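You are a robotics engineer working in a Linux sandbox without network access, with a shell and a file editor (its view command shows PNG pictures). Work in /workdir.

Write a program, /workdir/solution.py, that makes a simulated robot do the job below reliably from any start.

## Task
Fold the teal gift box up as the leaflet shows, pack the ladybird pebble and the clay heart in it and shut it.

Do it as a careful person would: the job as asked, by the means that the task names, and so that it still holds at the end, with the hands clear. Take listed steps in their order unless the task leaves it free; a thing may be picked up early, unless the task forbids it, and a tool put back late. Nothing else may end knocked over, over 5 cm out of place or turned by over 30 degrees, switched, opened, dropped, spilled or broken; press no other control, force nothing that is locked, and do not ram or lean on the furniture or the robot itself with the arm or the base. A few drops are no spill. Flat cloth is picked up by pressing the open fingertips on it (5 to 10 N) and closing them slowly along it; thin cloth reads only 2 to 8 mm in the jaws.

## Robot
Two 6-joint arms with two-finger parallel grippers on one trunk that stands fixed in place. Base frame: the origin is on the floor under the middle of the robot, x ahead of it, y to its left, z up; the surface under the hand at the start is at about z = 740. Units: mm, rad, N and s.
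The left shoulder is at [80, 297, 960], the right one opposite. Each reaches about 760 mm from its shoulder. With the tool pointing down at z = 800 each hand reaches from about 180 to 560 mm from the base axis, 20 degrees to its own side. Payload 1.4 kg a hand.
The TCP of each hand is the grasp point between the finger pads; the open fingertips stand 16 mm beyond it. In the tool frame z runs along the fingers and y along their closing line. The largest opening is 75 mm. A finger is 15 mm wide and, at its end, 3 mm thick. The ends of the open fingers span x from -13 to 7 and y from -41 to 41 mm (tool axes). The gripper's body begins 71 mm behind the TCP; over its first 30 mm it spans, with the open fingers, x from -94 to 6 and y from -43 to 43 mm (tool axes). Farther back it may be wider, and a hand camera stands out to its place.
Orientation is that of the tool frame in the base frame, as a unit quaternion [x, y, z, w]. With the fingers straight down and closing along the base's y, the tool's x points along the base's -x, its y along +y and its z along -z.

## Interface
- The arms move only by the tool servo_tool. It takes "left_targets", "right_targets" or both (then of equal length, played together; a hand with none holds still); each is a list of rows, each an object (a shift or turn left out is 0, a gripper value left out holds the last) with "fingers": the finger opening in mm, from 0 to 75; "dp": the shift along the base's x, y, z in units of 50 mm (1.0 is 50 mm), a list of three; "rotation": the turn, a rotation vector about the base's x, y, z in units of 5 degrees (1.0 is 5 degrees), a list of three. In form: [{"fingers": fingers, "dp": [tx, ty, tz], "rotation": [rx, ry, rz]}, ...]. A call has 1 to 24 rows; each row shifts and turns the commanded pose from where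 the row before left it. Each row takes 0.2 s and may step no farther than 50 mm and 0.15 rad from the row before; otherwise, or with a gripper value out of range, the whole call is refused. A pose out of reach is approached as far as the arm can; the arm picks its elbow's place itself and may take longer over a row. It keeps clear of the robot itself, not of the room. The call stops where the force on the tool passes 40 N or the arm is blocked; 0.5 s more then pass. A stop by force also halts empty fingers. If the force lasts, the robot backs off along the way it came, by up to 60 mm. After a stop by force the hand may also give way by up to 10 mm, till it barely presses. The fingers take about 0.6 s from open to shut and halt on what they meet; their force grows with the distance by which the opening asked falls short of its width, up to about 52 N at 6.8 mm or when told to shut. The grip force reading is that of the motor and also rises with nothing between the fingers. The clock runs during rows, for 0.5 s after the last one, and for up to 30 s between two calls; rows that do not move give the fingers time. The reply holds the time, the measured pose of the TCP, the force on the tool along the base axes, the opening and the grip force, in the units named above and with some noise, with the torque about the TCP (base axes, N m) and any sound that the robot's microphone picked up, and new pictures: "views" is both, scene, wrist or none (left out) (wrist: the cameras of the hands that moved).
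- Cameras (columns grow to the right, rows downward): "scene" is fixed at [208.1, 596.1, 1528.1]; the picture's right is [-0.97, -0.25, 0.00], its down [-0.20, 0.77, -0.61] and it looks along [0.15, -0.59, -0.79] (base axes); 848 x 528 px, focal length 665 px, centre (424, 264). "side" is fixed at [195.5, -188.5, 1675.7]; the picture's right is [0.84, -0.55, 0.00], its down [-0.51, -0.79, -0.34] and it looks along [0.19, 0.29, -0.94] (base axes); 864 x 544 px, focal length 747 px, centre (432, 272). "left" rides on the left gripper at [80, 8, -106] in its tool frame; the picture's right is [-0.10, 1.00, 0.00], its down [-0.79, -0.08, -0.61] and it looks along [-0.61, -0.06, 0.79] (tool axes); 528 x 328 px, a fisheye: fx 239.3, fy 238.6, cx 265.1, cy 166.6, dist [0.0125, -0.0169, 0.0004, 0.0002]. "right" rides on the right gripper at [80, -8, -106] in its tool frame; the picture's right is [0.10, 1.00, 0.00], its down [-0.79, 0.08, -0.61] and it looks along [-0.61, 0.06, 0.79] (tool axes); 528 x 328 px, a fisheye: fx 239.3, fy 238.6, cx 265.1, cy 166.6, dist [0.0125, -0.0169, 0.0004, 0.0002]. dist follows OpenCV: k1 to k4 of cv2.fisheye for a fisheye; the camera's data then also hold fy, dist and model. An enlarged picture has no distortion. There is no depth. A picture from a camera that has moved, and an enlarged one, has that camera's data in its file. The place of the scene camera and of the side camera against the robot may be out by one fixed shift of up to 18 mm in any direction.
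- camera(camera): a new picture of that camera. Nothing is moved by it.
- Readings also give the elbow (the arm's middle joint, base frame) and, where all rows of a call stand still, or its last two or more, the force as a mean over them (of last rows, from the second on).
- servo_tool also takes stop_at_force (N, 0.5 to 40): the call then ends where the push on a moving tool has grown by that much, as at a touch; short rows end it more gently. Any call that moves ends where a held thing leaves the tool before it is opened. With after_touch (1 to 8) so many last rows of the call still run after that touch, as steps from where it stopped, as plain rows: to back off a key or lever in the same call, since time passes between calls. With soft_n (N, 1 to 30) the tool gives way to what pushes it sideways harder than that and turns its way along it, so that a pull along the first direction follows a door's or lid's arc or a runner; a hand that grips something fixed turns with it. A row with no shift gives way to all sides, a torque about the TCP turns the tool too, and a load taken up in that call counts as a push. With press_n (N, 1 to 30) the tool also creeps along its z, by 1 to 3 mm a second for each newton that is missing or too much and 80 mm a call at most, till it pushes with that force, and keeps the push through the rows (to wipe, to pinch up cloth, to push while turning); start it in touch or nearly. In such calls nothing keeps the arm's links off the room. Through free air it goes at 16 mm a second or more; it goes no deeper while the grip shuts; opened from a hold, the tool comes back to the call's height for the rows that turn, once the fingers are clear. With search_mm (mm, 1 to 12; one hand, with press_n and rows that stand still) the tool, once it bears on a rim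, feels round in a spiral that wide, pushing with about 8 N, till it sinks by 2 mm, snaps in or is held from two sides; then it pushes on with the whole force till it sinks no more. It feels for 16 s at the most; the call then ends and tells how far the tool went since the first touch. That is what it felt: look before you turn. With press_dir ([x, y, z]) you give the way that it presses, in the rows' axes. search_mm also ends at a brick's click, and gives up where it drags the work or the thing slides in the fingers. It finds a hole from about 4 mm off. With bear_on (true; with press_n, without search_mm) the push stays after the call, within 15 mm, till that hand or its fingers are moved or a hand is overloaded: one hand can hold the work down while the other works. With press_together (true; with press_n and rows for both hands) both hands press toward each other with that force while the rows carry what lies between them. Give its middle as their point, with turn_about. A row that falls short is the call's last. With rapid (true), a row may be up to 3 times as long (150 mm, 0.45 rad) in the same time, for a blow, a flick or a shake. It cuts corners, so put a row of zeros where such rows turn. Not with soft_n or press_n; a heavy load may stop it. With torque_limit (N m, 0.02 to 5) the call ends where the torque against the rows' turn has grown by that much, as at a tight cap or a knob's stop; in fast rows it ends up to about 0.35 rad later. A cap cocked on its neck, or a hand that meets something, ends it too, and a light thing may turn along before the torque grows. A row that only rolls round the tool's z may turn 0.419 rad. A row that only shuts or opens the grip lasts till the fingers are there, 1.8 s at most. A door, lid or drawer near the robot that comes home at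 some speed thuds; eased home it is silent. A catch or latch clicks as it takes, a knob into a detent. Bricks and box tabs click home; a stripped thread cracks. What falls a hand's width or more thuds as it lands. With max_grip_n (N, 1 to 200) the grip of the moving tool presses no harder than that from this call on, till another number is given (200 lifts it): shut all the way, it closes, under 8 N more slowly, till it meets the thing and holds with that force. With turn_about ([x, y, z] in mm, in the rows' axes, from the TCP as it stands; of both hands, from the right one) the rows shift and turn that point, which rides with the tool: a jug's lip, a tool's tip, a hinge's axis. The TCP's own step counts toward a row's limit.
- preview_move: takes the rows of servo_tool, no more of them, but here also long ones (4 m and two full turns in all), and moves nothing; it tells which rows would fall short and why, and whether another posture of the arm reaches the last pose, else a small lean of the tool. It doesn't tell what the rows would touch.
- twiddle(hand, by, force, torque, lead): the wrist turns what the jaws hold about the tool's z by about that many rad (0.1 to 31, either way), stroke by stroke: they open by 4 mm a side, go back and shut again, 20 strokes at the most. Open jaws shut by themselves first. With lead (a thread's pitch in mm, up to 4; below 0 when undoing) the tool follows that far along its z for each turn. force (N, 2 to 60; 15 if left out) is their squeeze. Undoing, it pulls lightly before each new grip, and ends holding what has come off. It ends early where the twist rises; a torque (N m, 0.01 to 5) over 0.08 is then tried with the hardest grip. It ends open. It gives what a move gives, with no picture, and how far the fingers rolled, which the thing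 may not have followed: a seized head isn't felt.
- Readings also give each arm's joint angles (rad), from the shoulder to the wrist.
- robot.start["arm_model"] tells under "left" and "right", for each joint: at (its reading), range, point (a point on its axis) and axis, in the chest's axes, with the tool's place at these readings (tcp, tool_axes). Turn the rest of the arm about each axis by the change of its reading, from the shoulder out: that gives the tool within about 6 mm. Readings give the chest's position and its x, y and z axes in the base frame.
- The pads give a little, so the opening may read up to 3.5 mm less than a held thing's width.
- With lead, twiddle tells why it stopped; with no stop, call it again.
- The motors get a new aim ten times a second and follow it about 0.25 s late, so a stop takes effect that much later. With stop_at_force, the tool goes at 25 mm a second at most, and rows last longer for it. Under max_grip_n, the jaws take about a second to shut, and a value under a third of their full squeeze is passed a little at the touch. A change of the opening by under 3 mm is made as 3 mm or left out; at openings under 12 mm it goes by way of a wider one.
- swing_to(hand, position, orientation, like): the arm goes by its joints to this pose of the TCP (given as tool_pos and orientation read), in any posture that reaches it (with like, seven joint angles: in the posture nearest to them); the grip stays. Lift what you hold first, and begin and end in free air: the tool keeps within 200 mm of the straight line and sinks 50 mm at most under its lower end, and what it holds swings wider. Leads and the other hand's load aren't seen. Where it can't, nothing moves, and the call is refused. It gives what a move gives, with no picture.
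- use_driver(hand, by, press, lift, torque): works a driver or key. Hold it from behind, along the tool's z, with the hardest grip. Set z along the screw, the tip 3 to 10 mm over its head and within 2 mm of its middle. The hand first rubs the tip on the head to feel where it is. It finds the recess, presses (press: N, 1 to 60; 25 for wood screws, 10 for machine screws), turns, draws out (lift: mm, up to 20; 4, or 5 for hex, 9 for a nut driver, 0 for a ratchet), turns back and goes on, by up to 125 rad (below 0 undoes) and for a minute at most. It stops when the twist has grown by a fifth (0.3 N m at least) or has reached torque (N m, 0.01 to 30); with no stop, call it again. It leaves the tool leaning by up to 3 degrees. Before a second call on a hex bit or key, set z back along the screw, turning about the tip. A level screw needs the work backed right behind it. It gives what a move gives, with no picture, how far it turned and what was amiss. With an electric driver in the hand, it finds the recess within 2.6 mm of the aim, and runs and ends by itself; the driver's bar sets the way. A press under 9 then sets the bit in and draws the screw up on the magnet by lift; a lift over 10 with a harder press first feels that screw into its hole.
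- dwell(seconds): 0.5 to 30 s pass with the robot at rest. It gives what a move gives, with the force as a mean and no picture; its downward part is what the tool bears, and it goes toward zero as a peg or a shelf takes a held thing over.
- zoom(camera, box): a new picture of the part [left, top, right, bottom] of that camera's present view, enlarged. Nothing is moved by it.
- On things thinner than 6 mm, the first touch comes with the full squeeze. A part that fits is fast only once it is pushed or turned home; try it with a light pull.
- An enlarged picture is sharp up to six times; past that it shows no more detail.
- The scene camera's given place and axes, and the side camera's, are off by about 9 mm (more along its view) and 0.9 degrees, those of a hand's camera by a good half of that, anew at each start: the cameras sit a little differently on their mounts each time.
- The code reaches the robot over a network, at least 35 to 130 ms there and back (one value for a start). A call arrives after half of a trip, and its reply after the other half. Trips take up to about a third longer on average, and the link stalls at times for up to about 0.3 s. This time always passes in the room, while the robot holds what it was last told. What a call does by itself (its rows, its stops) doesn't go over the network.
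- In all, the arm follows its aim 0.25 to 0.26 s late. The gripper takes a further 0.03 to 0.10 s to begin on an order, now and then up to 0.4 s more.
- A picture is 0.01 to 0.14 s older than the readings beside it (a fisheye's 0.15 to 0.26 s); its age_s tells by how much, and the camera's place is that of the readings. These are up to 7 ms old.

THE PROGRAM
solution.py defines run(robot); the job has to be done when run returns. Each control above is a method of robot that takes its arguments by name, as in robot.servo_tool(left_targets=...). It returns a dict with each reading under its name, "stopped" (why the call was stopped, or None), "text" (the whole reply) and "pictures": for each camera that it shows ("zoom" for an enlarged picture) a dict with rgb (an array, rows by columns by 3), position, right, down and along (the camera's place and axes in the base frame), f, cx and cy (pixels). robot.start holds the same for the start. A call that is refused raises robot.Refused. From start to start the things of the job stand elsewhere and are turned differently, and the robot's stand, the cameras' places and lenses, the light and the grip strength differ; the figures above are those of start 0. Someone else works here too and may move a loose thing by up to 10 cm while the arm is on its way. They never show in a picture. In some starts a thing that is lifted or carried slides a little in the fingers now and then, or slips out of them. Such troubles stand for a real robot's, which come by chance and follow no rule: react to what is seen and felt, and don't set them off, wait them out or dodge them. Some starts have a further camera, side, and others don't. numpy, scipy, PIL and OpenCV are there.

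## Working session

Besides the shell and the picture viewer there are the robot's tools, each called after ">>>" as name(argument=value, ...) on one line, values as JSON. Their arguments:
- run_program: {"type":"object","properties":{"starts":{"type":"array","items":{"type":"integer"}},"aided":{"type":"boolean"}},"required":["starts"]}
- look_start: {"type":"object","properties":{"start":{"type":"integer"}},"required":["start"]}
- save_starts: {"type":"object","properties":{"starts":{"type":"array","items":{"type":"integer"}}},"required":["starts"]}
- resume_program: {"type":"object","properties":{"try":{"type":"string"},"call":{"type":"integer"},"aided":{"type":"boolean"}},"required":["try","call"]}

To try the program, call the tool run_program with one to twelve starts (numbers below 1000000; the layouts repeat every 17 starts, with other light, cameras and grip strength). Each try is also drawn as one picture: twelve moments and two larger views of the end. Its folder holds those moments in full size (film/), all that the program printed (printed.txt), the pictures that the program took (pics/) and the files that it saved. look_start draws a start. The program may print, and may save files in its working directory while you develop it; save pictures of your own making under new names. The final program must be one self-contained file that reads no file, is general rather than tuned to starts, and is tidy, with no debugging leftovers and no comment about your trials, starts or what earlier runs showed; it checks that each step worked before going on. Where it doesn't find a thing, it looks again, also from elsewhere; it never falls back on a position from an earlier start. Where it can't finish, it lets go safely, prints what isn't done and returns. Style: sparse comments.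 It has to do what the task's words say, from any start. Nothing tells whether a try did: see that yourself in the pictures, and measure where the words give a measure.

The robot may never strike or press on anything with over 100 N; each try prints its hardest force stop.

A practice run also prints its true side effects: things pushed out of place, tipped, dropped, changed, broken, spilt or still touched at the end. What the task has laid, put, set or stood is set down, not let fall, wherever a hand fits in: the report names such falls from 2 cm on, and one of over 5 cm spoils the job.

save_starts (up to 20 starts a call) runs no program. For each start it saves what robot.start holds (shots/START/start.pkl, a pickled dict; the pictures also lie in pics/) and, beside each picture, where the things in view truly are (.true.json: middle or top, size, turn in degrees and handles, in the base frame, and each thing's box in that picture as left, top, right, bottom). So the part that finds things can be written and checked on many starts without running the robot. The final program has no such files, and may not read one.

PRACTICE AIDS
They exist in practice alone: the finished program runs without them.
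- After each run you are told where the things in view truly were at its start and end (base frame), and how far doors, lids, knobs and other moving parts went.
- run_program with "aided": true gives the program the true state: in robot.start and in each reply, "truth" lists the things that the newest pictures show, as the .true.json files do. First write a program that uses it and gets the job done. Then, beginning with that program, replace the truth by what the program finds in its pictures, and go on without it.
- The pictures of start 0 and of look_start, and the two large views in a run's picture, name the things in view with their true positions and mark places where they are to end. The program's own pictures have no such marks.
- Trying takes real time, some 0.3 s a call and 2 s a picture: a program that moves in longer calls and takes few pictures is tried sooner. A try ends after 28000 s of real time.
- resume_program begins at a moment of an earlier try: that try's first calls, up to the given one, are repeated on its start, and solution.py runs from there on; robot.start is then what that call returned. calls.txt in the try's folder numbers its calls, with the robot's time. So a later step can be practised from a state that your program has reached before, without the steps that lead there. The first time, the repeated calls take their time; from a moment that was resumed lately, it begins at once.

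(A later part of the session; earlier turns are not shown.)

>>> run_program(starts=[54,55,56,57,58,59,60,61,49], aided=true)

```text
start 54: the program ran to its end; ended at 1049 s after 583 calls; force stops 0; side effects: none; picture: runs/131_start54/film.png
truly, at the start (base frame, mm): teal gift box middle [336.0, 133.0, 741.0], turned -106.0 degrees; ladybird pebble middle [291.0, 343.0, 751.0], turned -168.0 degrees; teal gift box inside top [340.0, 131.0, 743.0], turned -106.0 degrees; clay heart middle [401.0, -106.0, 748.0], turned -32.0 degrees; teal gift box right wall top middle [295.0, -9.0, 741.0], turned to -0.0 degrees (shut 90.0, open 0.0); teal gift box right outer wall middle [304.0, 23.0, 741.0], turned to -0.0 degrees (shut 90.0, open 0.0); teal gift box right inner wall middle [286.0, -41.0, 741.0], turned to -0.0 degrees (shut 90.0, open 0.0); teal gift box right front ear middle [233.0, 57.0, 741.0], turned to -0.0 degrees (shut 90.0, open 0.0); teal gift box right back ear middle [383.0, 14.0, 741.0], turned to 0.0 degrees (shut 90.0, open 0.0); teal gift box front wall middle [260.0, 155.0, 741.0], turned to 0.0 degrees (shut 90.0, open 0.0); teal gift box back wall middle [412.0, 110.0, 741.0], turned to -0.0 degrees (shut 90.0, open 0.0); teal gift box left front ear middle [289.0, 252.0, 741.0], turned to -0.0 degrees (shut 90.0, open 0.0); teal gift box right lid wing middle [461.0, -2.0, 741.0], turned to 0.0 degrees (shut 90.0, open 0.0); teal gift box left wall top middle [377.0, 275.0, 741.0], turned to -0.0 degrees (shut 90.0, open 0.0); teal gift box left inner wall middle [386.0, 306.0, 741.0], turned to -0.0 degrees (shut 90.0, open 0.0); teal gift box left outer wall middle [367.0, 242.0, 741.0], turned to -0.0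 degrees (shut 90.0, open 0.0)
truly, at the end (base frame, mm): teal gift box middle [432.0, 6.0, 741.0], turned -89.0 degrees; ladybird pebble middle [433.0, 31.0, 754.0], turned 178.0 degrees; teal gift box left wall top middle [430.0, 87.0, 803.0], turned to 90.1 degrees (shut 90.0, open 0.0); teal gift box right wall top middle [434.0, -74.0, 802.0], turned to 91.6 degrees (shut 90.0, open 0.0); teal gift box right front ear middle [406.0, -74.0, 771.0], turned to 89.4 degrees (shut 90.0, open 0.0); teal gift box left front ear middle [402.0, 86.0, 771.0], turned to 89.8 degrees (shut 90.0, open 0.0); teal gift box left outer wall middle [430.0, 90.0, 772.0], turned to 89.6 degrees (shut 90.0, open 0.0); teal gift box right outer wall middle [434.0, -77.0, 772.0], turned to 89.5 degrees (shut 90.0, open 0.0); white one-by-four window frame middle [322.0, -393.0, 761.0], turned 93.0 degrees; teal gift box left inner wall middle [430.0, 83.0, 773.0], turned to 89.3 degrees (shut 90.0, open 0.0); teal gift box right inner wall middle [434.0, -70.0, 773.0], turned to 87.7 degrees (shut 90.0, open 0.0); teal gift box left lid wing middle [432.0, 77.0, 778.0], turned to 94.2 degrees (shut 90.0, open 0.0); teal gift box right lid wing middle [435.0, -63.0, 778.0], turned to 95.7 degrees (shut 90.0, open 0.0); teal gift box left back ear middle [457.0, 87.0, 770.0], turned to 89.8 degrees (shut 90.0, open 0.0); pink two-by-three brick middle [474.0, -385.0, 752.0], turned -88.0 degrees; orange three-by-eight building plate middle [399.0, -425.0, 745.0], turned 89.0 degrees
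truly, parts that move: teal gift box right wall top turns from 90 (shut) to 0 (open) degrees: -0 at the start, -0.1 to 93.9 on the way, 91.6 at the end; teal gift box right outer wall turns from 90 (shut) to 0 (open) degrees: -0 at the start, -0.1 to 90.5 on the way, 89.5 at the end; teal gift box right inner wall turns from 90 (shut) to 0 (open) degrees: -0 at the start, -0 to 138.3 on the way, 87.7 at the end; teal gift box right front ear turns from 90 (shut) to 0 (open) degrees: -0 at the start, -0 to 172 on the way, 89.4 at the end; teal gift box right back ear turns from 90 (shut) to 0 (open) degrees: 0 at the start, -0.6 to 162.3 on the way, 89.4 at the end; teal gift box front wall turns from 90 (shut) to 0 (open) degrees: 0 at the start, 0 to 124.4 on the way, 89.2 at the end; teal gift box back wall turns from 90 (shut) to 0 (open) degrees: -0 at the start, -0 to 93 on the way, 91.2 at the end; teal gift box left front ear turns from 90 (shut) to 0 (open) degrees: -0 at the start, -0 to 172 on the way, 89.8 at the end

start 55: the program ran to its end; ended at 1261 s after 698 calls; force stops 0; side effects: none; picture: runs/131_start55/film.png
truly, at the start (base frame, mm): teal gift box middle [445.0, -62.0, 741.0], turned 13.0 degrees; ladybird pebble middle [404.0, 245.0, 751.0], turned 39.0 degrees; teal gift box inside top [445.0, -58.0, 743.0], turned 13.0 degrees; clay heart middle [579.0, -266.0, 748.0], turned -120.0 degrees; white one-by-four window frame middle [372.0, -493.0, 761.0], turned 93.0 degrees; teal gift box left lid wing middle [319.0, 70.0, 741.0], turned to 0.0 degrees (shut 90.0, open 0.0); black one-by-two brick middle [368.0, -574.0, 752.0], turned -88.0 degrees; teal gift box lid middle [410.0, 92.0, 741.0], turned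 to -0.0 degrees (shut 90.0, open 0.0); teal gift box left back ear middle [329.0, -8.0, 741.0], turned to 0.0 degrees (shut 90.0, open 0.0); teal gift box tuck flap middle [394.0, 164.0, 741.0], turned to -0.0 degrees (shut 90.0, open 0.0); teal gift box back wall middle [428.0, 16.0, 741.0], turned to -0.0 degrees (shut 90.0, open 0.0); orange three-by-eight building plate middle [449.0, -525.0, 745.0], turned 89.0 degrees; teal gift box left outer wall middle [334.0, -87.0, 741.0], turned to -0.0 degrees (shut 90.0, open 0.0); teal gift box right lid wing middle [502.0, 112.0, 741.0], turned to 0.0 degrees (shut 90.0, open 0.0); teal gift box left wall top middle [301.0, -95.0, 741.0], turned to -0.0 degrees (shut 90.0, open 0.0); teal gift box left inner wall middle [269.0, -102.0, 741.0], turned to -0.0 degrees (shut 90.0, open 0.0)
truly, at the end (base frame, mm): teal gift box middle [431.0, 4.0, 741.0], turned -86.0 degrees; ladybird pebble middle [429.0, 28.0, 754.0], turned 12.0 degrees; teal gift box inside top [435.0, 5.0, 743.0], turned -86.0 degrees; clay heart middle [434.0, -26.0, 751.0], turned -35.0 degrees; teal gift box right wall top middle [437.0, -76.0, 802.0], turned to 90.6 degrees (shut 90.0, open 0.0); teal gift box left wall top middle [425.0, 84.0, 802.0], turned to 92.9 degrees (shut 90.0, open 0.0); teal gift box right front ear middle [409.0, -78.0, 771.0], turned to 89.4 degrees (shut 90.0, open 0.0); teal gift box right outer wall middle [437.0, -79.0, 772.0], turned to 89.5 degrees (shut 90.0, open 0.0); teal gift box right lid wing middle [434.0, -66.0, 788.0], turned to 94.4 degrees (shut 90.0, open 0.0); teal gift box left outer wall middle [425.0, 88.0, 772.0], turned to 89.6 degrees (shut 90.0, open 0.0); teal gift box left front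 ear middle [397.0, 82.0, 771.0], turned to 90.0 degrees (shut 90.0, open 0.0); teal gift box left lid wing middle [424.0, 74.0, 788.0], turned to 94.2 degrees (shut 90.0, open 0.0); teal gift box right inner wall middle [437.0, -72.0, 773.0], turned to 88.7 degrees (shut 90.0, open 0.0); teal gift box left inner wall middle [425.0, 81.0, 772.0], turned to 86.4 degrees (shut 90.0, open 0.0); teal gift box left back ear middle [452.0, 86.0, 770.0], turned to 90.1 degrees (shut 90.0, open 0.0); teal gift box right back ear middle [464.0, -74.0, 770.0], turned to 89.4 degrees (shut 90.0, open 0.0)
truly, parts that move: teal gift box left lid wing turns from 90 (shut) to 0 (open) degrees: 0 at the start, 0 to 162.5 on the way, 94.2 at the end; teal gift box lid turns from 90 (shut) to 0 (open) degrees: -0 at the start, -6.2 to 91.5 on the way, 79.9 at the end; teal gift box left back ear turns from 90 (shut) to 0 (open) degrees: 0 at the start, -0.9 to 166.4 on the way, 90.1 at the end; teal gift box tuck flap turns from 90 (shut) to 0 (open) degrees: -0 at the start, -0 to 142.5 on the way, 98.3 at the end; teal gift box back wall turns from 90 (shut) to 0 (open) degrees: -0 at the start, -0 to 93 on the way, 91.2 at the end; teal gift box left outer wall turns from 90 (shut) to 0 (open) degrees: -0 at the start, -0.8 to 90.5 on the way, 89.6 at the end; teal gift box right lid wing turns from 90 (shut) to 0 (open) degrees: 0 at the start, 0 to 169.4 on the way, 94.4 at the end; teal gift box left wall top turns from 90 (shut) to 0 (open) degrees: -0 at the start, -0.4 to 94.1 on the way, 92.9 at the end

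start 56: the program ran to its end; ended at 1023 s after 577 calls; force stops 0; side effects: none; picture: runs/131_start56/film.png
truly, at the start (base frame, mm): teal gift box middle [431.0, 48.0, 741.0], turned -114.0 degrees; ladybird pebble middle [420.0, 364.0, 751.0], turned -28.0 degrees; teal gift box inside top [434.0, 46.0, 743.0], turned -114.0 degrees; clay heart middle [578.0, -200.0, 748.0], turned -131.0 degrees; teal gift box left front ear middle [400.0, 172.0, 741.0], turned to -0.0 degrees (shut 90.0, open 0.0); teal gift box left wall top middle [490.0, 183.0, 741.0], turned to -0.0 degrees (shut 90.0, open 0.0); teal gift box left outer wall middle [476.0, 152.0, 741.0], turned to -0.0 degrees (shut 90.0, open 0.0); teal gift box left inner wall middle [503.0, 213.0, 741.0], turned to -0.0 degrees (shut 90.0, open 0.0); white one-by-four window frame middle [422.0, -393.0, 761.0], turned 93.0 degrees; teal gift box front wall middle [358.0, 80.0, 741.0], turned to 0.0 degrees (shut 90.0, open 0.0); black one-by-two brick middle [418.0, -474.0, 752.0], turned -88.0 degrees; teal gift box left back ear middle [543.0, 109.0, 741.0], turned to 0.0 degrees (shut 90.0, open 0.0); orange three-by-eight building plate middle [499.0, -425.0, 745.0], turned 89.0 degrees; teal gift box back wall middle [503.0, 16.0, 741.0], turned to -0.0 degrees (shut 90.0, open 0.0); teal gift box right front ear middle [318.0, -14.0, 741.0], turned to -0.0 degrees (shut 90.0, open 0.0); teal gift box left lid wing middle [612.0, 71.0, 741.0], turned to 0.0 degrees (shut 90.0, open 0.0)
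truly, at the end (base frame, mm): teal gift box middle [425.0, 1.0, 741.0], turned -92.0 degrees; ladybird pebble middle [427.0, 25.0, 754.0], turned 0.0 degrees; teal gift box inside top [429.0, 1.0, 743.0], turned -92.0 degrees; clay heart middle [419.0, -20.0, 751.0], turned 136.0 degrees; teal gift box right wall top middle [423.0, -79.0, 802.0], turned to 91.1 degrees (shut 90.0, open 0.0); teal gift box left wall top middle [427.0, 82.0, 802.0], turned to 92.7 degrees (shut 90.0, open 0.0); white one-by-four window frame middle [422.0, -393.0, 761.0], turned 93.0 degrees; teal gift box right outer wall middle [423.0, -82.0, 772.0], turned to 89.5 degrees (shut 90.0, open 0.0); teal gift box left front ear middle [399.0, 82.0, 771.0], turned to 90.0 degrees (shut 90.0, open 0.0); teal gift box left outer wall middle [427.0, 85.0, 772.0], turned to 89.6 degrees (shut 90.0, open 0.0); teal gift box right front ear middle [395.0, -78.0, 771.0], turned to 89.4 degrees (shut 90.0, open 0.0); teal gift box right inner wall middle [423.0, -75.0, 773.0], turned to 88.3 degrees (shut 90.0, open 0.0); teal gift box left inner wall middle [427.0, 78.0, 773.0], turned to 86.6 degrees (shut 90.0, open 0.0); teal gift box right lid wing middle [425.0, -68.0, 778.0], turned to 95.7 degrees (shut 90.0, open 0.0); teal gift box left lid wing middle [428.0, 72.0, 778.0], turned to 93.9 degrees (shut 90.0, open 0.0); teal gift box right back ear middle [450.0, -79.0, 770.0], turned to 89.4 degrees (shut 90.0, open 0.0)
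truly, parts that move: teal gift box left front ear turns from 90 (shut) to 0 (open) degrees: -0 at the start, -0 to 171.8 on the way, 90 at the end; teal gift box left wall top turns from 90 (shut) to 0 (open) degrees: -0 at the start, -0.3 to 94 on the way, 92.7 at the end; teal gift box left outer wall turns from 90 (shut) to 0 (open) degrees: -0 at the start, -1.7 to 90.4 on the way, 89.6 at the end; teal gift box left inner wall turns from 90 (shut) to 0 (open) degrees: -0 at the start, -0 to 139 on the way, 86.6 at the end; teal gift box front wall turns from 90 (shut) to 0 (open) degrees: 0 at the start, 0 to 126 on the way, 89.2 at the end; teal gift box left back ear turns from 90 (shut) to 0 (open) degrees: 0 at the start, -0.4 to 172 on the way, 90 at the end; teal gift box back wall turns from 90 (shut) to 0 (open) degrees: -0 at the start, -0 to 93 on the way, 91.2 at the end; teal gift box right front ear turns from 90 (shut) to 0 (open) degrees: -0 at the start, -0 to 169.7 on the way, 89.4 at the end

start 57: the program ran to its end; ended at 1215 s after 668 calls; force stops 0; side effects: none; picture: runs/131_start57/film.png
truly, at the start (base frame, mm): teal gift box middle [442.0, -62.0, 741.0], turned -59.0 degrees; ladybird pebble middle [575.0, 180.0, 751.0], turned 153.0 degrees; teal gift box inside top [446.0, -60.0, 743.0], turned -59.0 degrees; clay heart middle [496.0, -356.0, 748.0], turned 162.0 degrees; white one-by-four window frame middle [372.0, -543.0, 761.0], turned 93.0 degrees; black one-by-two brick middle [368.0, -624.0, 752.0], turned -88.0 degrees; mercury ball middle [423.0, 613.0, 773.0], turned -170.0 degrees; orange three-by-eight building plate middle [449.0, -575.0, 745.0], turned 89.0 degrees; pink two-by-three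 brick middle [524.0, -535.0, 752.0], turned -88.0 degrees; pink two-by-three brick middle [523.0, -613.0, 752.0], turned 89.0 degrees; painting block middle [498.0, 645.0, 750.0], turned -90.0 degrees; neptune ball middle [573.0, 613.0, 781.0], turned -170.0 degrees; light blue two-by-four brick middle [587.0, -544.0, 752.0], turned -87.0 degrees; teal gift box left inner wall middle [350.0, 94.0, 741.0], turned to -0.0 degrees (shut 90.0, open 0.0); teal gift box right front ear middle [427.0, -189.0, 741.0], turned to -0.0 degrees (shut 90.0, open 0.0)
truly, at the end (base frame, mm): teal gift box middle [435.0, 1.0, 741.0], turned -90.0 degrees; ladybird pebble middle [433.0, 27.0, 754.0], turned -176.0 degrees; teal gift box inside top [439.0, 1.0, 743.0], turned -90.0 degrees; clay heart middle [434.0, -20.0, 751.0], turned 139.0 degrees; teal gift box right wall top middle [436.0, -79.0, 802.0], turned to 91.4 degrees (shut 90.0, open 0.0); teal gift box left wall top middle [435.0, 81.0, 802.0], turned to 92.8 degrees (shut 90.0, open 0.0); teal gift box right front ear middle [408.0, -79.0, 771.0], turned to 89.5 degrees (shut 90.0, open 0.0); teal gift box left front ear middle [407.0, 81.0, 771.0], turned to 89.6 degrees (shut 90.0, open 0.0); teal gift box right outer wall middle [436.0, -82.0, 772.0], turned to 89.6 degrees (shut 90.0, open 0.0); teal gift box right lid wing middle [434.0, -69.0, 788.0], turned to 94.6 degrees (shut 90.0, open 0.0); teal gift box left outer wall middle [435.0, 85.0, 772.0], turned to 89.6 degrees (shut 90.0, open 0.0); teal gift box left lid wing middle [433.0, 72.0, 788.0], turned to 93.5 degrees (shut 90.0, open 0.0); teal gift box right inner wall middle [436.0, -75.0, 773.0], turned to 88.0 degrees (shut 90.0, open 0.0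); teal gift box left inner wall middle [435.0, 77.0, 773.0], turned to 86.5 degrees (shut 90.0, open 0.0); teal gift box right back ear middle [463.0, -79.0, 770.0], turned to 89.4 degrees (shut 90.0, open 0.0); teal gift box left back ear middle [462.0, 81.0, 770.0], turned to 90.0 degrees (shut 90.0, open 0.0)
truly, parts that move: teal gift box left inner wall turns from 90 (shut) to 0 (open) degrees: -0 at the start, -0 to 139.1 on the way, 86.5 at the end; teal gift box right front ear turns from 90 (shut) to 0 (open) degrees: -0 at the start, -0 to 170.1 on the way, 89.5 at the end; teal gift box left wall top turns from 90 (shut) to 0 (open) degrees: -0 at the start, -0.3 to 94.1 on the way, 92.8 at the end; teal gift box left outer wall turns from 90 (shut) to 0 (open) degrees: -0 at the start, -1.4 to 90.5 on the way, 89.6 at the end; teal gift box left back ear turns from 90 (shut) to 0 (open) degrees: 0 at the start, -0.4 to 169.2 on the way, 90 at the end; teal gift box left lid wing turns from 90 (shut) to 0 (open) degrees: 0 at the start, 0 to 161.2 on the way, 93.5 at the end; teal gift box left front ear turns from 90 (shut) to 0 (open) degrees: -0 at the start, -0 to 171.9 on the way, 89.6 at the end; teal gift box front wall turns from 90 (shut) to 0 (open) degrees: 0 at the start, 0 to 123.2 on the way, 89.2 at the end

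start 58: the program ran to its end; ended at 1047 s after 608 calls; force stops 0; side effects: none; picture: runs/131_start58/film.png
truly, at the start (base frame, mm): teal gift box middle [364.0, -8.0, 741.0], turned -98.0 degrees; ladybird pebble middle [286.0, 249.0, 751.0], turned -126.0 degrees; teal gift box inside top [368.0, -8.0, 743.0], turned -98.0 degrees; clay heart middle [290.0, -398.0, 748.0], turned -104.0 degrees; teal gift box right wall top middle [345.0, -154.0, 741.0], turned to -0.0 degrees (shut 90.0, open 0.0); teal gift box right inner wall middle [340.0, -187.0, 741.0], turned to -0.0 degrees (shut 90.0, open 0.0); teal gift box right front ear middle [273.0, -98.0, 741.0], turned to -0.0 degrees (shut 90.0, open 0.0); teal gift box right outer wall middle [349.0, -121.0, 741.0], turned to -0.0 degrees (shut 90.0, open 0.0); teal gift box left front ear middle [300.0, 103.0, 741.0], turned to -0.0 degrees (shut 90.0, open 0.0); teal gift box front wall middle [286.0, 3.0, 741.0], turned to 0.0 degrees (shut 90.0, open 0.0); teal gift box left outer wall middle [379.0, 105.0, 741.0], turned to -0.0 degrees (shut 90.0, open 0.0); teal gift box right back ear middle [428.0, -118.0, 741.0], turned to 0.0 degrees (shut 90.0, open 0.0); teal gift box left wall top middle [384.0, 139.0, 741.0], turned to -0.0 degrees (shut 90.0, open 0.0); teal gift box left inner wall middle [388.0, 172.0, 741.0], turned to -0.0 degrees (shut 90.0, open 0.0); teal gift box left back ear middle [455.0, 82.0, 741.0], turned to 0.0 degrees (shut 90.0, open 0.0); teal gift box back wall middle [443.0, -18.0, 741.0], turned to -0.0 degrees (shut 90.0, open 0.0)
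truly, at the end (base frame, mm): teal gift box middle [432.0, -4.0, 741.0], turned -91.0 degrees; ladybird pebble middle [433.0, 23.0, 754.0], turned -7.0 degrees; teal gift box inside top [436.0, -4.0, 743.0], turned -91.0 degrees; clay heart middle [433.0, -34.0, 751.0], turned -45.0 degrees; teal gift box right wall top middle [431.0, -84.0, 802.0], turned to 91.5 degrees (shut 90.0, open 0.0); teal gift box left wall top middle [434.0, 76.0, 802.0], turned to 92.7 degrees (shut 90.0, open 0.0); teal gift box right front ear middle [402.0, -83.0, 771.0], turned to 89.4 degrees (shut 90.0, open 0.0); teal gift box right outer wall middle [430.0, -87.0, 772.0], turned to 89.5 degrees (shut 90.0, open 0.0); teal gift box left front ear middle [406.0, 77.0, 771.0], turned to 90.0 degrees (shut 90.0, open 0.0); teal gift box right inner wall middle [431.0, -80.0, 773.0], turned to 87.8 degrees (shut 90.0, open 0.0); teal gift box left outer wall middle [434.0, 80.0, 772.0], turned to 89.6 degrees (shut 90.0, open 0.0); teal gift box left inner wall middle [434.0, 73.0, 773.0], turned to 86.6 degrees (shut 90.0, open 0.0); teal gift box left lid wing middle [435.0, 66.0, 778.0], turned to 95.3 degrees (shut 90.0, open 0.0); teal gift box left back ear middle [461.0, 76.0, 770.0], turned to 90.0 degrees (shut 90.0, open 0.0); teal gift box lid middle [432.0, -4.0, 800.0], turned to 91.5 degrees (shut 90.0, open 0.0); teal gift box front wall middle [383.0, -3.0, 772.0], turned to 89.2 degrees (shut 90.0, open 0.0)
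truly, parts that move: teal gift box right wall top turns from 90 (shut) to 0 (open) degrees: -0 at the start, -0 to 93.5 on the way, 91.5 at the end; teal gift box right inner wall turns from 90 (shut) to 0 (open) degrees: -0 at the start, -0 to 137.4 on the way, 87.8 at the end; teal gift box right front ear turns from 90 (shut) to 0 (open) degrees: -0 at the start, -0 to 171.8 on the way, 89.4 at the end; teal gift box right outer wall turns from 90 (shut) to 0 (open) degrees: -0 at the start, -0.1 to 90.5 on the way, 89.5 at the end; teal gift box left front ear turns from 90 (shut) to 0 (open) degrees: -0 at the start, -0 to 171.8 on the way, 90 at the end; teal gift box front wall turns from 90 (shut) to 0 (open) degrees: 0 at the start, 0 to 125.1 on the way, 89.2 at the end; teal gift box left outer wall turns from 90 (shut) to 0 (open) degrees: -0 at the start, -1.9 to 90.5 on the way, 89.6 at the end; teal gift box right back ear turns from 90 (shut) to 0 (open) degrees: 0 at the start, -0.8 to 163 on the way, 89.4 at the end

start 59: the program ran to its end; ended at 1110 s after 626 calls; force stops 0; side effects: none; picture: runs/131_start59/film.png
truly, at the start (base frame, mm): teal gift box middle [309.0, -129.0, 741.0], turned -100.0 degrees; ladybird pebble middle [437.0, 144.0, 751.0], turned -143.0 degrees; teal gift box inside top [313.0, -130.0, 743.0], turned -100.0 degrees; clay heart middle [444.0, -338.0, 748.0], turned 18.0 degrees; teal gift box right back ear middle [368.0, -243.0, 741.0], turned to 0.0 degrees (shut 90.0, open 0.0); teal gift box right outer wall middle [289.0, -241.0, 741.0], turned to -0.0 degrees (shut 90.0, open 0.0); teal gift box right wall top middle [283.0, -274.0, 741.0], turned to -0.0 degrees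 (shut 90.0, open 0.0); teal gift box right inner wall middle [277.0, -307.0, 741.0], turned to -0.0 degrees (shut 90.0, open 0.0); teal gift box right lid wing middle [447.0, -250.0, 741.0], turned to 0.0 degrees (shut 90.0, open 0.0); mercury ball middle [323.0, 563.0, 773.0], turned -170.0 degrees; teal gift box back wall middle [388.0, -143.0, 741.0], turned to -0.0 degrees (shut 90.0, open 0.0); teal gift box right front ear middle [214.0, -214.0, 741.0], turned to -0.0 degrees (shut 90.0, open 0.0); teal gift box lid middle [464.0, -157.0, 741.0], turned to -0.0 degrees (shut 90.0, open 0.0); neptune ball middle [473.0, 563.0, 781.0], turned -170.0 degrees; teal gift box front wall middle [232.0, -115.0, 741.0], turned to 0.0 degrees (shut 90.0, open 0.0); teal gift box tuck flap middle [537.0, -171.0, 741.0], turned to -0.0 degrees (shut 90.0, open 0.0)
truly, at the end (base frame, mm): teal gift box middle [441.0, -31.0, 741.0], turned -89.0 degrees; teal gift box inside top [445.0, -31.0, 743.0], turned -89.0 degrees; clay heart middle [444.0, -61.0, 751.0], turned -43.0 degrees; teal gift box right wall top middle [442.0, -111.0, 802.0], turned to 91.9 degrees (shut 90.0, open 0.0); teal gift box right front ear middle [414.0, -111.0, 771.0], turned to 89.5 degrees (shut 90.0, open 0.0); teal gift box right outer wall middle [442.0, -114.0, 772.0], turned to 89.6 degrees (shut 90.0, open 0.0); teal gift box right inner wall middle [442.0, -107.0, 773.0], turned to 87.4 degrees (shut 90.0, open 0.0); teal gift box right lid wing middle [443.0, -101.0, 779.0], turned to 95.2 degrees (shut 90.0, open 0.0); teal gift box right back ear middle [469.0, -110.0, 770.0], turned to 89.4 degrees (shut 90.0, open 0.0); teal gift box left wall top middle [440.0, 49.0, 803.0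], turned to 90.0 degrees (shut 90.0, open 0.0); teal gift box left front ear middle [412.0, 49.0, 771.0], turned to 90.0 degrees (shut 90.0, open 0.0); teal gift box left outer wall middle [440.0, 53.0, 772.0], turned to 89.6 degrees (shut 90.0, open 0.0); teal gift box lid middle [441.0, -31.0, 801.0], turned to 90.6 degrees (shut 90.0, open 0.0); teal gift box left inner wall middle [440.0, 46.0, 773.0], turned to 89.3 degrees (shut 90.0, open 0.0); teal gift box left lid wing middle [441.0, 40.0, 779.0], turned to 93.8 degrees (shut 90.0, open 0.0); teal gift box tuck flap middle [394.0, -31.0, 772.0], turned to 89.0 degrees (shut 90.0, open 0.0)
truly, parts that move: teal gift box right back ear turns from 90 (shut) to 0 (open) degrees: 0 at the start, -0.5 to 167.2 on the way, 89.4 at the end; teal gift box right outer wall turns from 90 (shut) to 0 (open) degrees: -0 at the start, -0.1 to 90.5 on the way, 89.6 at the end; teal gift box right wall top turns from 90 (shut) to 0 (open) degrees: -0 at the start, -0 to 93.8 on the way, 91.9 at the end; teal gift box right inner wall turns from 90 (shut) to 0 (open) degrees: -0 at the start, -0 to 138.5 on the way, 87.4 at the end; teal gift box right lid wing turns from 90 (shut) to 0 (open) degrees: 0 at the start, -0.3 to 165.7 on the way, 95.2 at the end; teal gift box back wall turns from 90 (shut) to 0 (open) degrees: -0 at the start, -0 to 93 on the way, 91.2 at the end; teal gift box right front ear turns from 90 (shut) to 0 (open) degrees: -0 at the start, -0 to 172 on the way, 89.5 at the end; teal gift box lid turns from 90 (shut) to 0 (open) degrees: -0 at the start, -6.5 to 91.5 on the way, 90.6 at the end

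start 60: the program ran to its end; ended at 1183 s after 662 calls; force stops 0; side effects: none; picture: runs/131_start60/film.png
truly, at the start (base frame, mm): teal gift box middle [432.0, 18.0, 741.0], turned 142.0 degrees; ladybird pebble middle [470.0, 266.0, 751.0], turned 176.0 degrees; teal gift box inside top [429.0, 15.0, 743.0], turned 142.0 degrees; clay heart middle [474.0, -302.0, 748.0], turned -17.0 degrees; white one-by-four window frame middle [422.0, -443.0, 761.0], turned 93.0 degrees; black one-by-two brick middle [418.0, -524.0, 752.0], turned -88.0 degrees; orange three-by-eight building plate middle [499.0, -475.0, 745.0], turned 89.0 degrees; mercury ball middle [473.0, 713.0, 773.0], turned -170.0 degrees; teal gift box tuck flap middle [289.0, -164.0, 741.0], turned to -0.0 degrees (shut 90.0, open 0.0); pink two-by-three brick middle [574.0, -435.0, 752.0], turned -88.0 degrees; pink two-by-three brick middle [573.0, -513.0, 752.0], turned 89.0 degrees; teal gift box left lid wing middle [409.0, -164.0, 741.0], turned to 0.0 degrees (shut 90.0, open 0.0); teal gift box right inner wall middle [290.0, 130.0, 741.0], turned to -0.0 degrees (shut 90.0, open 0.0); teal gift box right front ear middle [400.0, 142.0, 741.0], turned to -0.0 degrees (shut 90.0, open 0.0); teal gift box lid middle [334.0, -106.0, 741.0], turned to -0.0 degrees (shut 90.0, open 0.0); light blue two-by-four brick middle [637.0, -444.0, 752.0], turned -87.0 degrees
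truly, at the end (base frame, mm): teal gift box middle [423.0, 3.0, 741.0], turned -91.0 degrees; ladybird pebble middle [425.0, 28.0, 754.0], turned -180.0 degrees; teal gift box inside top [427.0, 3.0, 743.0], turned -91.0 degrees; clay heart middle [424.0, -27.0, 751.0], turned -44.0 degrees; teal gift box right wall top middle [422.0, -77.0, 802.0], turned to 91.5 degrees (shut 90.0, open 0.0); teal gift box left wall top middle [424.0, 83.0, 802.0], turned to 92.8 degrees (shut 90.0, open 0.0); teal gift box right front ear middle [394.0, -77.0, 771.0], turned to 89.4 degrees (shut 90.0, open 0.0); teal gift box right outer wall middle [422.0, -80.0, 772.0], turned to 89.5 degrees (shut 90.0, open 0.0); teal gift box left front ear middle [396.0, 83.0, 771.0], turned to 90.0 degrees (shut 90.0, open 0.0); teal gift box left outer wall middle [424.0, 87.0, 772.0], turned to 89.6 degrees (shut 90.0, open 0.0); teal gift box right inner wall middle [422.0, -73.0, 773.0], turned to 87.8 degrees (shut 90.0, open 0.0); teal gift box left inner wall middle [424.0, 79.0, 773.0], turned to 86.5 degrees (shut 90.0, open 0.0); teal gift box right lid wing middle [424.0, -67.0, 778.0], turned to 95.3 degrees (shut 90.0, open 0.0); teal gift box left lid wing middle [426.0, 73.0, 778.0], turned to 95.5 degrees (shut 90.0, open 0.0); teal gift box right back ear middle [449.0, -77.0, 770.0], turned to 89.4 degrees (shut 90.0, open 0.0); teal gift box left back ear middle [451.0, 82.0, 770.0], turned to 90.1 degrees (shut 90.0, open 0.0)
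truly, parts that move: teal gift box tuck flap turns from 90 (shut) to 0 (open) degrees: -0 at the start, -0 to 132.2 on the way, 88.1 at the end; teal gift box left lid wing turns from 90 (shut) to 0 (open) degrees: 0 at the start, -5.1 to 166.2 on the way, 95.5 at the end; teal gift box right inner wall turns from 90 (shut) to 0 (open) degrees: -0 at the start, -0 to 127 on the way, 87.8 at the end; teal gift box right front ear turns from 90 (shut) to 0 (open) degrees: -0 at the start, -0 to 172 on the way, 89.4 at the end; teal gift box lid turns from 90 (shut) to 0 (open) degrees: -0 at the start, -6.6 to 91.5 on the way, 91.5 at the end; teal gift box right wall top turns from 90 (shut) to 0 (open) degrees: -0 at the start, -3.1 to 93.6 on the way, 91.5 at the end; teal gift box right outer wall turns from 90 (shut) to 0 (open) degrees: -0 at the start, -0.1 to 91.2 on the way, 89.5 at the end; teal gift box right back ear turns from 90 (shut) to 0 (open) degrees: 0 at the start, -0.9 to 165 on the way, 89.4 at the end

start 61: the program ran to its end; ended at 1376 s after 773 calls; force stops 5, the hardest at 58 N; side effects: none; picture: runs/131_start61/film.png
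truly, at the start (base frame, mm): teal gift box middle [509.0, -59.0, 741.0], turned 89.0 degrees; ladybird pebble middle [409.0, 195.0, 751.0], turned -150.0 degrees; teal gift box inside top [505.0, -59.0, 743.0], turned 89.0 degrees; clay heart middle [355.0, -268.0, 748.0], turned -180.0 degrees; mercury ball middle [373.0, 563.0, 773.0], turned -170.0 degrees; teal gift box left lid wing middle [351.0, -151.0, 741.0], turned to 0.0 degrees (shut 90.0, open 0.0); teal gift box tuck flap middle [278.0, -56.0, 741.0], turned to -0.0 degrees (shut 90.0, open 0.0); teal gift box lid middle [352.0, -57.0, 741.0], turned to -0.0 degrees (shut 90.0, open 0.0); teal gift box left back ear middle [430.0, -159.0, 741.0], turned to 0.0 degrees (shut 90.0, open 0.0); teal gift box back wall middle [430.0, -58.0, 741.0], turned to -0.0 degrees (shut 90.0, open 0.0); neptune ball middle [523.0, 563.0, 781.0], turned -170.0 degrees; painting block middle [448.0, 595.0, 750.0], turned -90.0 degrees; teal gift box left outer wall middle [508.0, -173.0, 741.0], turned to -0.0 degrees (shut 90.0, open 0.0); teal gift box left wall top middle [508.0, -207.0, 741.0], turned to -0.0 degrees (shut 90.0, open 0.0); teal gift box right lid wing middle [353.0, 37.0, 741.0], turned to 0.0 degrees (shut 90.0, open 0.0); teal gift box left inner wall middle [507.0, -240.0, 741.0], turned to -0.0 degrees (shut 90.0, open 0.0)
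truly, at the end (base frame, mm): teal gift box middle [437.0, -23.0, 741.0], turned -88.0 degrees; ladybird pebble middle [437.0, 4.0, 754.0], turned -17.0 degrees; teal gift box inside top [441.0, -23.0, 743.0], turned -88.0 degrees; clay heart middle [435.0, -42.0, 751.0], turned 140.0 degrees; teal gift box right wall top middle [440.0, -103.0, 802.0], turned to 91.2 degrees (shut 90.0, open 0.0); teal gift box right front ear middle [412.0, -104.0, 771.0], turned to 89.4 degrees (shut 90.0, open 0.0); teal gift box right outer wall middle [440.0, -107.0, 772.0], turned to 89.5 degrees (shut 90.0, open 0.0); teal gift box right inner wall middle [440.0, -100.0, 773.0], turned to 88.1 degrees (shut 90.0, open 0.0); teal gift box right lid wing middle [441.0, -94.0, 778.0], turned to 94.4 degrees (shut 90.0, open 0.0); teal gift box right back ear middle [467.0, -103.0, 770.0], turned to 89.4 degrees (shut 90.0, open 0.0); teal gift box left wall top middle [435.0, 57.0, 802.0], turned to 92.5 degrees (shut 90.0, open 0.0); teal gift box left outer wall middle [435.0, 60.0, 772.0], turned to 89.6 degrees (shut 90.0, open 0.0); teal gift box left front ear middle [407.0, 56.0, 771.0], turned to 89.6 degrees (shut 90.0, open 0.0); teal gift box left inner wall middle [435.0, 53.0, 773.0], turned to 86.8 degrees (shut 90.0, open 0.0); teal gift box left lid wing middle [437.0, 47.0, 778.0], turned to 93.9 degrees (shut 90.0, open 0.0); teal gift box left back ear middle [462.0, 58.0, 770.0], turned to 89.6 degrees (shut 90.0, open 0.0)
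truly, parts that move: teal gift box left lid wing turns from 90 (shut) to 0 (open) degrees: 0 at the start, -7 to 163 on the way, 93.9 at the end; teal gift box tuck flap turns from 90 (shut) to 0 (open) degrees: -0 at the start, -0 to 132.6 on the way, 88.3 at the end; teal gift box lid turns from 90 (shut) to 0 (open) degrees: -0 at the start, -6.4 to 91.5 on the way, 91.3 at the end; teal gift box left back ear turns from 90 (shut) to 0 (open) degrees: 0 at the start, -0.8 to 169.9 on the way, 89.6 at the end; teal gift box back wall turns from 90 (shut) to 0 (open) degrees: -0 at the start, -0 to 93 on the way, 91.2 at the end; teal gift box left outer wall turns from 90 (shut) to 0 (open) degrees: -0 at the start, -1.2 to 90.5 on the way, 89.6 at the end; teal gift box left wall top turns from 90 (shut) to 0 (open) degrees: -0 at the start, -0.3 to 94 on the way, 92.5 at the end; teal gift box right lid wing turns from 90 (shut) to 0 (open) degrees: 0 at the start, -0.2 to 162.7 on the way, 94.4 at the end

start 49: the program ran to its end; ended at 1013 s after 591 calls; force stops 0; side effects: none; picture: runs/131_start49/film.png
truly, at the start (base frame, mm): teal gift box middle [329.0, -64.0, 741.0], turned -66.0 degrees; ladybird pebble middle [378.0, 255.0, 751.0], turned -70.0 degrees; teal gift box inside top [333.0, -63.0, 743.0], turned -66.0 degrees; clay heart middle [424.0, -325.0, 748.0], turned -148.0 degrees; teal gift box left inner wall middle [255.0, 100.0, 741.0], turned to -0.0 degrees (shut 90.0, open 0.0); teal gift box left wall top middle [268.0, 70.0, 741.0], turned to -0.0 degrees (shut 90.0, open 0.0); teal gift box left outer wall middle [282.0, 40.0, 741.0], turned to -0.0 degrees (shut 90.0, open 0.0); teal gift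 box left back ear middle [359.0, 60.0, 741.0], turned to 0.0 degrees (shut 90.0, open 0.0); teal gift box left front ear middle [216.0, -4.0, 741.0], turned to -0.0 degrees (shut 90.0, open 0.0); white one-by-four window frame middle [322.0, -493.0, 761.0], turned 93.0 degrees; black one-by-two brick middle [318.0, -574.0, 752.0], turned -88.0 degrees; teal gift box left lid wing middle [434.0, 86.0, 741.0], turned to 0.0 degrees (shut 90.0, open 0.0); teal gift box back wall middle [402.0, -32.0, 741.0], turned to -0.0 degrees (shut 90.0, open 0.0); teal gift box front wall middle [257.0, -97.0, 741.0], turned to 0.0 degrees (shut 90.0, open 0.0); orange three-by-eight building plate middle [399.0, -525.0, 745.0], turned 89.0 degrees; teal gift box lid middle [473.0, 0.0, 741.0], turned to -0.0 degrees (shut 90.0, open 0.0)
truly, at the end (base frame, mm): teal gift box middle [431.0, -7.0, 741.0], turned -87.0 degrees; teal gift box inside top [435.0, -7.0, 743.0], turned -87.0 degrees; clay heart middle [431.0, -28.0, 751.0], turned 144.0 degrees; teal gift box left wall top middle [427.0, 73.0, 803.0], turned to 90.4 degrees (shut 90.0, open 0.0); teal gift box right wall top middle [435.0, -87.0, 802.0], turned to 91.2 degrees (shut 90.0, open 0.0); teal gift box left outer wall middle [426.0, 76.0, 772.0], turned to 89.6 degrees (shut 90.0, open 0.0); teal gift box right front ear middle [407.0, -89.0, 771.0], turned to 89.4 degrees (shut 90.0, open 0.0); teal gift box left front ear middle [399.0, 71.0, 771.0], turned to 89.9 degrees (shut 90.0, open 0.0); teal gift box right outer wall middle [436.0, -91.0, 772.0], turned to 89.5 degrees (shut 90.0, open 0.0); teal gift box left inner wall middle [427.0, 69.0, 773.0], turned to 89.0 degrees (shut 90.0, open 0.0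); teal gift box left lid wing middle [429.0, 63.0, 778.0], turned to 94.5 degrees (shut 90.0, open 0.0); teal gift box right inner wall middle [435.0, -84.0, 773.0], turned to 88.2 degrees (shut 90.0, open 0.0); teal gift box left back ear middle [454.0, 74.0, 770.0], turned to 90.0 degrees (shut 90.0, open 0.0); teal gift box right lid wing middle [436.0, -77.0, 778.0], turned to 94.6 degrees (shut 90.0, open 0.0); teal gift box right back ear middle [462.0, -86.0, 770.0], turned to 89.4 degrees (shut 90.0, open 0.0); teal gift box lid middle [431.0, -7.0, 800.0], turned to 91.4 degrees (shut 90.0, open 0.0)
truly, parts that move: teal gift box left inner wall turns from 90 (shut) to 0 (open) degrees: -0 at the start, -0 to 138.1 on the way, 89 at the end; teal gift box left wall top turns from 90 (shut) to 0 (open) degrees: -0 at the start, -0.4 to 94 on the way, 90.4 at the end; teal gift box left outer wall turns from 90 (shut) to 0 (open) degrees: -0 at the start, -1.5 to 90.5 on the way, 89.6 at the end; teal gift box left back ear turns from 90 (shut) to 0 (open) degrees: 0 at the start, -0.8 to 172 on the way, 90 at the end; teal gift box left front ear turns from 90 (shut) to 0 (open) degrees: -0 at the start, -0 to 169.4 on the way, 89.9 at the end; teal gift box left lid wing turns from 90 (shut) to 0 (open) degrees: 0 at the start, -0.7 to 172 on the way, 94.5 at the end; teal gift box back wall turns from 90 (shut) to 0 (open) degrees: -0 at the start, -0 to 93 on the way, 91.2 at the end; teal gift box front wall turns from 90 (shut) to 0 (open) degrees: 0 at the start, 0 to 125.2 on the way, 89.2 at the end
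```

```bash
cd /workdir && python3 sm.py 131 'tuck|shut|rouble|ROUBLE|ABORT|recover' 16 | sed -E 's/\[[^]]*\] ?//g' | cut -c1-110
```

```text
== runs/131_start49
503 tuck -87 0 tuck=121
510 turn_tuck tuck=70 | iR=4
521 turn_wing tuck=67 | tuck=3 iR=4
564 shut_lid 
578 shut -87 0 lid=63 tuck=126
583 shut -87 0 lid=92 tuck=88
591 shut_lid 
== runs/131_start54
495 tuck -89 0 lid=-4 tuck=128
502 turn_tuck tuck=75 | err tuck=-6 iR=5
530 hold_tray tuck=72 | err tuck=-3 tR=-4
556 shut_lid 
570 shut -89 0 lid=61 tuck=124
575 shut -89 0 lid=92 tuck=88
583 shut_lid | err 
== runs/131_start55
616 shut -86 0 lid=75 tuck=116
621 shut -86 0 lid=92 tuck=88
629 shut_lid | tL=-5 iL=4
635 shut_lid | tL=-6 iL=5
640 shut -86 0 lid=86 tuck=94
644 shut -86 0 lid=92 tuck=88
652 shut_lid | tL=-5 iL=5
658 shut_lid tuck=98 wR=94 | tuck=2 tL=-6 iL=5
663 shut -86 0 lid=86 tuck=93 wR=94
667 shut -86 0 lid=92 tuck=88 wR=94
675 shut_lid wR=94 | tL=-5 iL=4 wR=-3
681 shut_lid wL=94 wR=94 | tL=-6 iL=5 wR=-3
686 shut -86 0 lid=86 tuck=94 wL=94 wR=94
690 shut -86 0 lid=92 tuck=88 wL=94 wR=94
698 shut_lid wL=94 wR=94 | tL=-5 iL=5 wR=-4
TROUBLE it didn't work out
== runs/131_start56
489 tuck -91 0 lid=-4 tuck=95
496 turn_tuck back=90 tuck=55 | tL=-5 iR=4
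550 shut_lid | tL=-8 iL=5 BAD
564 shut -92 0 lid=59 tuck=129
569 shut -92 0 lid=92 tuck=88
577 shut_lid | tL=-7 iL=4
== runs/131_start57
586 shut -90 0 lid=72 tuck=120
591 shut -90 0 lid=92 tuck=88
599 shut_lid | tL=-4 iL=4
605 shut_lid | tL=-6 iL=5
610 shut -90 0 lid=86 tuck=94
614 shut -90 0 lid=92 tuck=88
622 shut_lid | tL=-4 iL=4
628 shut_lid tuck=98 wL=94 | tuck=2 tL=-6 iL=5
633 shut -90 0 lid=87 tuck=92 wL=94
637 shut -90 0 lid=92 tuck=88 wL=94
645 shut_lid wL=94 | tL=-5 iL=5
651 shut_lid tuck=98 wL=94 | tuck=2 tL=-6 iL=5
656 shut -90 0 lid=88 tuck=92 wL=94
660 shut -90 0 lid=92 tuck=88 wL=94
668 shut_lid wL=94 | tL=-4 iL=5
TROUBLE it didn't work out
== runs/131_start58
520 tuck -91 0 tuck=118
527 turn_tuck back=90 tuck=66 | iR=4
538 turn_wing tuck=63 | tuck=3 iR=4
547 fold_lid tuck=63 | tuck=3 tR=-4 iR=4
555 hold_tray tuck=63 | tuck=3 tR=-4
566 turn_wing tuck=63 | tuck=3 tR=-5 iR=4
575 fold_lid tuck=63 | tuck=3
581 shut_lid tuck=63 | tuck=3 tL=-7 iL=5
595 shut -91 0 lid=67 tuck=123
600 shut -91 0 lid=92 tuck=88
608 shut_lid lid=92 | tL=-6 iL=4
== runs/131_start59
536 tuck -89 0 lid=-3 tuck=120
543 turn_tuck back=90 tuck=70 | err iR=4
556 turn_wing tuck=64 | tuck=5 iR=4
565 fold_lid tuck=64 | tuck=5 tR=-7 iR=4
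573 hold_tray tuck=67 | tuck=2 tR=-8 iR=4
584 turn_wing tuck=67 | tuck=2 tR=-8 iR=4 BAD
593 fold_lid tuck=67 wR=95 | tuck=2 tR=-7 iR=4
599 shut_lid tuck=67 | tuck=2 tR=-7
613 shut -89 0 lid=56 tuck=131
618 shut -89 0 lid=92 tuck=88
626 shut_lid lid=91 | tR=-7 iR=4
== runs/131_start60
550 tuck -90 0 tuck=79
557 turn_tuck back=91 tuck=46 | beL=-7 iR=4
573 tuck -90 0 lid=-4 tuck=92
580 turn_tuck tuck=54 | beL=-7 iL=4 iR=4
634 shut_lid | beL=-8 tL=-4 iL=5
649 shut -91 0 lid=66 tuck=126
654 shut -91 0 lid=92 tuck=88
662 shut_lid | beL=-8 iL=5
== runs/131_start61
trouble: a move was cut short (stopped in row 12 (right hand): the force on the tool passed its limit at 40 N
170 recover 
trouble: a move was cut short (stopped in row 7 (left hand): the force on the tool passed its limit at 40 N
273 recover 
trouble: the clay heart wasn't caught
602 recover | iR=4
660 tuck -89 0 lid=-3 tuck=121
667 turn_tuck back=90 tuck=69 | tuck=-4 iR=4
722 shut_lid | tL=-6 iL=5
736 shut -89 0 lid=57 tuck=129
trouble: a move was cut short (stopped in row 7 (right hand): the force on the tool passed its limit at 40 N
750 recover | tL=-4 iL=4 beR=7
756 shut_lid tuck=98 | tuck=-2 tL=-4 iL=4
761 shut -88 0 lid=87 tuck=93
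765 shut -88 0 lid=92 tuck=88
773 shut_lid | tL=-4 iL=4 beR=7
```

```bash
cd /workdir && for s in 55 57; do grep -E "tuck" runs/131_start$s/out.txt | head -9 | sed -E 's/\[[^]]*\] ?//g' | cut -c1-110; done; grep -B7 -A1 "# .* tuck" runs/131_start60/out.txt | cut -c1-120 | head -9; grep -B4 -A1 "# .* tuck" runs/131_start55/out.txt | cut -c1-120;  grep -A14 "^722" runs/131_start61/out.txt | cut -c1-150 | tail -7
```

```text
   # 516 tuck R p err F o 27.5 g 2.6
518   tuck -85.0 0 tuck=72 tL=91 tR=92
525 turn_tuck back=91 tuck=41 tL=91 tR=92 iR=87 | err lid=2 tL=-3 tR=-4 iR=4 sh 0.92  
   # 540 tuck R p err F o 33.6 g 0.1
542   tuck -85.0 0 lid=-3 tuck=142 tL=91 iL=89 tR=92 iR=87
549 turn_tuck lid=-3 tuck=101 tL=91 iL=89 tR=92 iR=87 | err tL=-3 iL=2 tR=-4 iR=4 sh 0.92  
577 hold_tray back=89 tuck=83 iL=89 tR=92 iR=88 | err back=2 lid=-5 tuck=16 iL=2 tR=-4 iR=3 sh 0.82  BAD
588 turn_wing back=89 tuck=80 iL=89 tR=92 iR=88 | err lid=-2 tuck=19 iL=2 tR=-4 iR=3 sh 0.78  BAD
603 shut_lid tuck=80 tL=94 iL=86 iR=89 | err lid=-2 tuck=19 tL=-6 iL=5 iR=2 sh 0.82  BAD
   # 488 tuck R p err F o 28.0 g 2.9
490   tuck -89.0 0 lid=-3 tuck=81 tL=90
497 turn_tuck back=91 tuck=47 tL=90 iR=86 | err tL=-2 iR=5 sh 0.94  
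   # 511 tuck R p err F o 33.5 g 0.8
513   tuck -89.0 0 lid=-3 tuck=140 tL=90 iR=86
520 turn_tuck back=89 lid=-4 tuck=102 tL=90 iR=86 | err tL=-2 iR=5 sh 0.94  
548 hold_tray back=89 tuck=94 iR=88 | err back=2 lid=-4 tuck=2 iR=3 sh 0.88  
559 turn_wing back=90 tuck=81 iR=87 | err back=2 lid=-2 tuck=14 iR=4 sh 0.79  BAD
574 shut_lid back=90 tuck=81 tL=94 iL=86 iR=88 | err back=2 lid=-2 tuck=15 tL=-6 iL=5 iR=3 sh 0.83  BAD
541 follow [ 32.   29.9 171.6] miss [ 0.6  1.2 -1.2] lead [-4.  -2.5  0. ]
542 follow [ 32.  28. 167.] miss [-0.9 -0.5  1.3] lead [-3.6 -1.8 -0.7]
543 follow [ 32.   26.6 161.8] miss [-0.4 -1.   1.3] lead [-4.1 -2.1  0.1]
544 follow [ 32.   24.9 153.4] miss [-0.6 -1.6 -3.6] lead [-4.4 -2.7  0.9]
545 follow [ 32.   23.7 145.3] miss [ 0.  -1.6 -8.1] lead [-4.7 -3.7 -1.3]
546 follow [ 32.   23.  137.7] miss [  0.1  -5.1 -13.1] lead [-4.7 -4.6 -6.2]
547 follow [ 32.   22.9 130.8] miss [  0.5  -7.2 -16.1] lead [ -4.6  -7.7 -14. ]
   # 548 tuck R p [ 31.5  30.1 146.9] err [ 4.2 14.9 30.1] F [ 1.5 -2.   3.3] o 30.0 g 2.6
550   tuck [423.0, 4.0, 741.0] -90.0 0 lid=-2 tuck=79 beL=90 tL=92 iL=88
512 follow [ 32.   23.8 153.3] miss [-1.3 -1.6 -4.2] lead [-6.  -4.  -1.6]
513 follow [ 32.   22.6 145.1] miss [-0.3 -3.3 -9.3] lead [-6.7 -5.  -4.1]
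514 follow [ 32.   21.9 137.5] miss [  1.2  -4.7 -12.4] lead [-6.9 -7.  -9.7]
515 follow [ 32.   21.9 130.6] miss [  1.9  -7.2 -17. ] lead [ -6.2  -9.8 -17.1]
   # 516 tuck R p [ 30.1  29.  147.5] err [ 4.3 17.  34.1] F [ 0.7 -1.2  4.9] o 27.5 g 2.6
518   tuck [420.0, 5.0, 741.0] -85.0 0 tuck=72 tL=91 tR=92
--
536 follow [ 32.   19.3 138.7] miss [-0.9 -4.3 -7.9] lead [-2.6 -3.  -5.4]
537 follow [ 32.   19.3 131.5] miss [-1.  -0.2  3.8] lead [ -3.1  -5.6 -10.2]
538 follow [ 32.   19.9 125.2] miss [-1.5  5.8 15.3] lead [-3.7 -5.7 -7.9]
539 follow [ 32.   20.3 123.4] miss [-1.6  6.3 13.1] lead [-4.6 -2.2  1.3]
   # 540 tuck R p [ 33.6  14.  110.3] err [  6.2  -4.1 -14.4] F [-0.8 -1.8 -1.4] o 33.6 g 0.1
542   tuck [420.0, 5.0, 741.0] -85.0 0 lid=-3 tuck=142 tL=91 iL=89 tR=92 iR=87
733 follow [  0.  -18.   81.1] miss [-0.1 -4.4 -4.1] lead [-3.9 -2.3 -0.3]
734 follow [  0.  -18.   71.1] miss [ 0. -3. -6.] lead [-4.  -4.9 -2.8]
   # 734 shut R p [ -0.  -15.1  77.1] err [4.  7.9 8.7] F [ 1.  -0.7  5.3] o 43.5 g 2.0
736   shut [436.0, -19.0, 741.0] -89.0 0 lid=57 tuck=129 tL=94 iL=86
  >> 738 stopped in row 7 (right hand): the force on the tool passed its limit at 40 N (the readings are from after the stop); the commanded pose is n
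trouble: a move was cut short (stopped in row 7 (right hand): the force on the tool passed its limit at 40 N (the readings are from after the stop); t
750 recover [428.6 -18.7 -87.8] tL=93 iL=87 iR=88 | err [0.6 0.9 0.1] tL=-4 iL=4 feR=2 beR=7 tR=-3 iR=3 sh 0.93  
```

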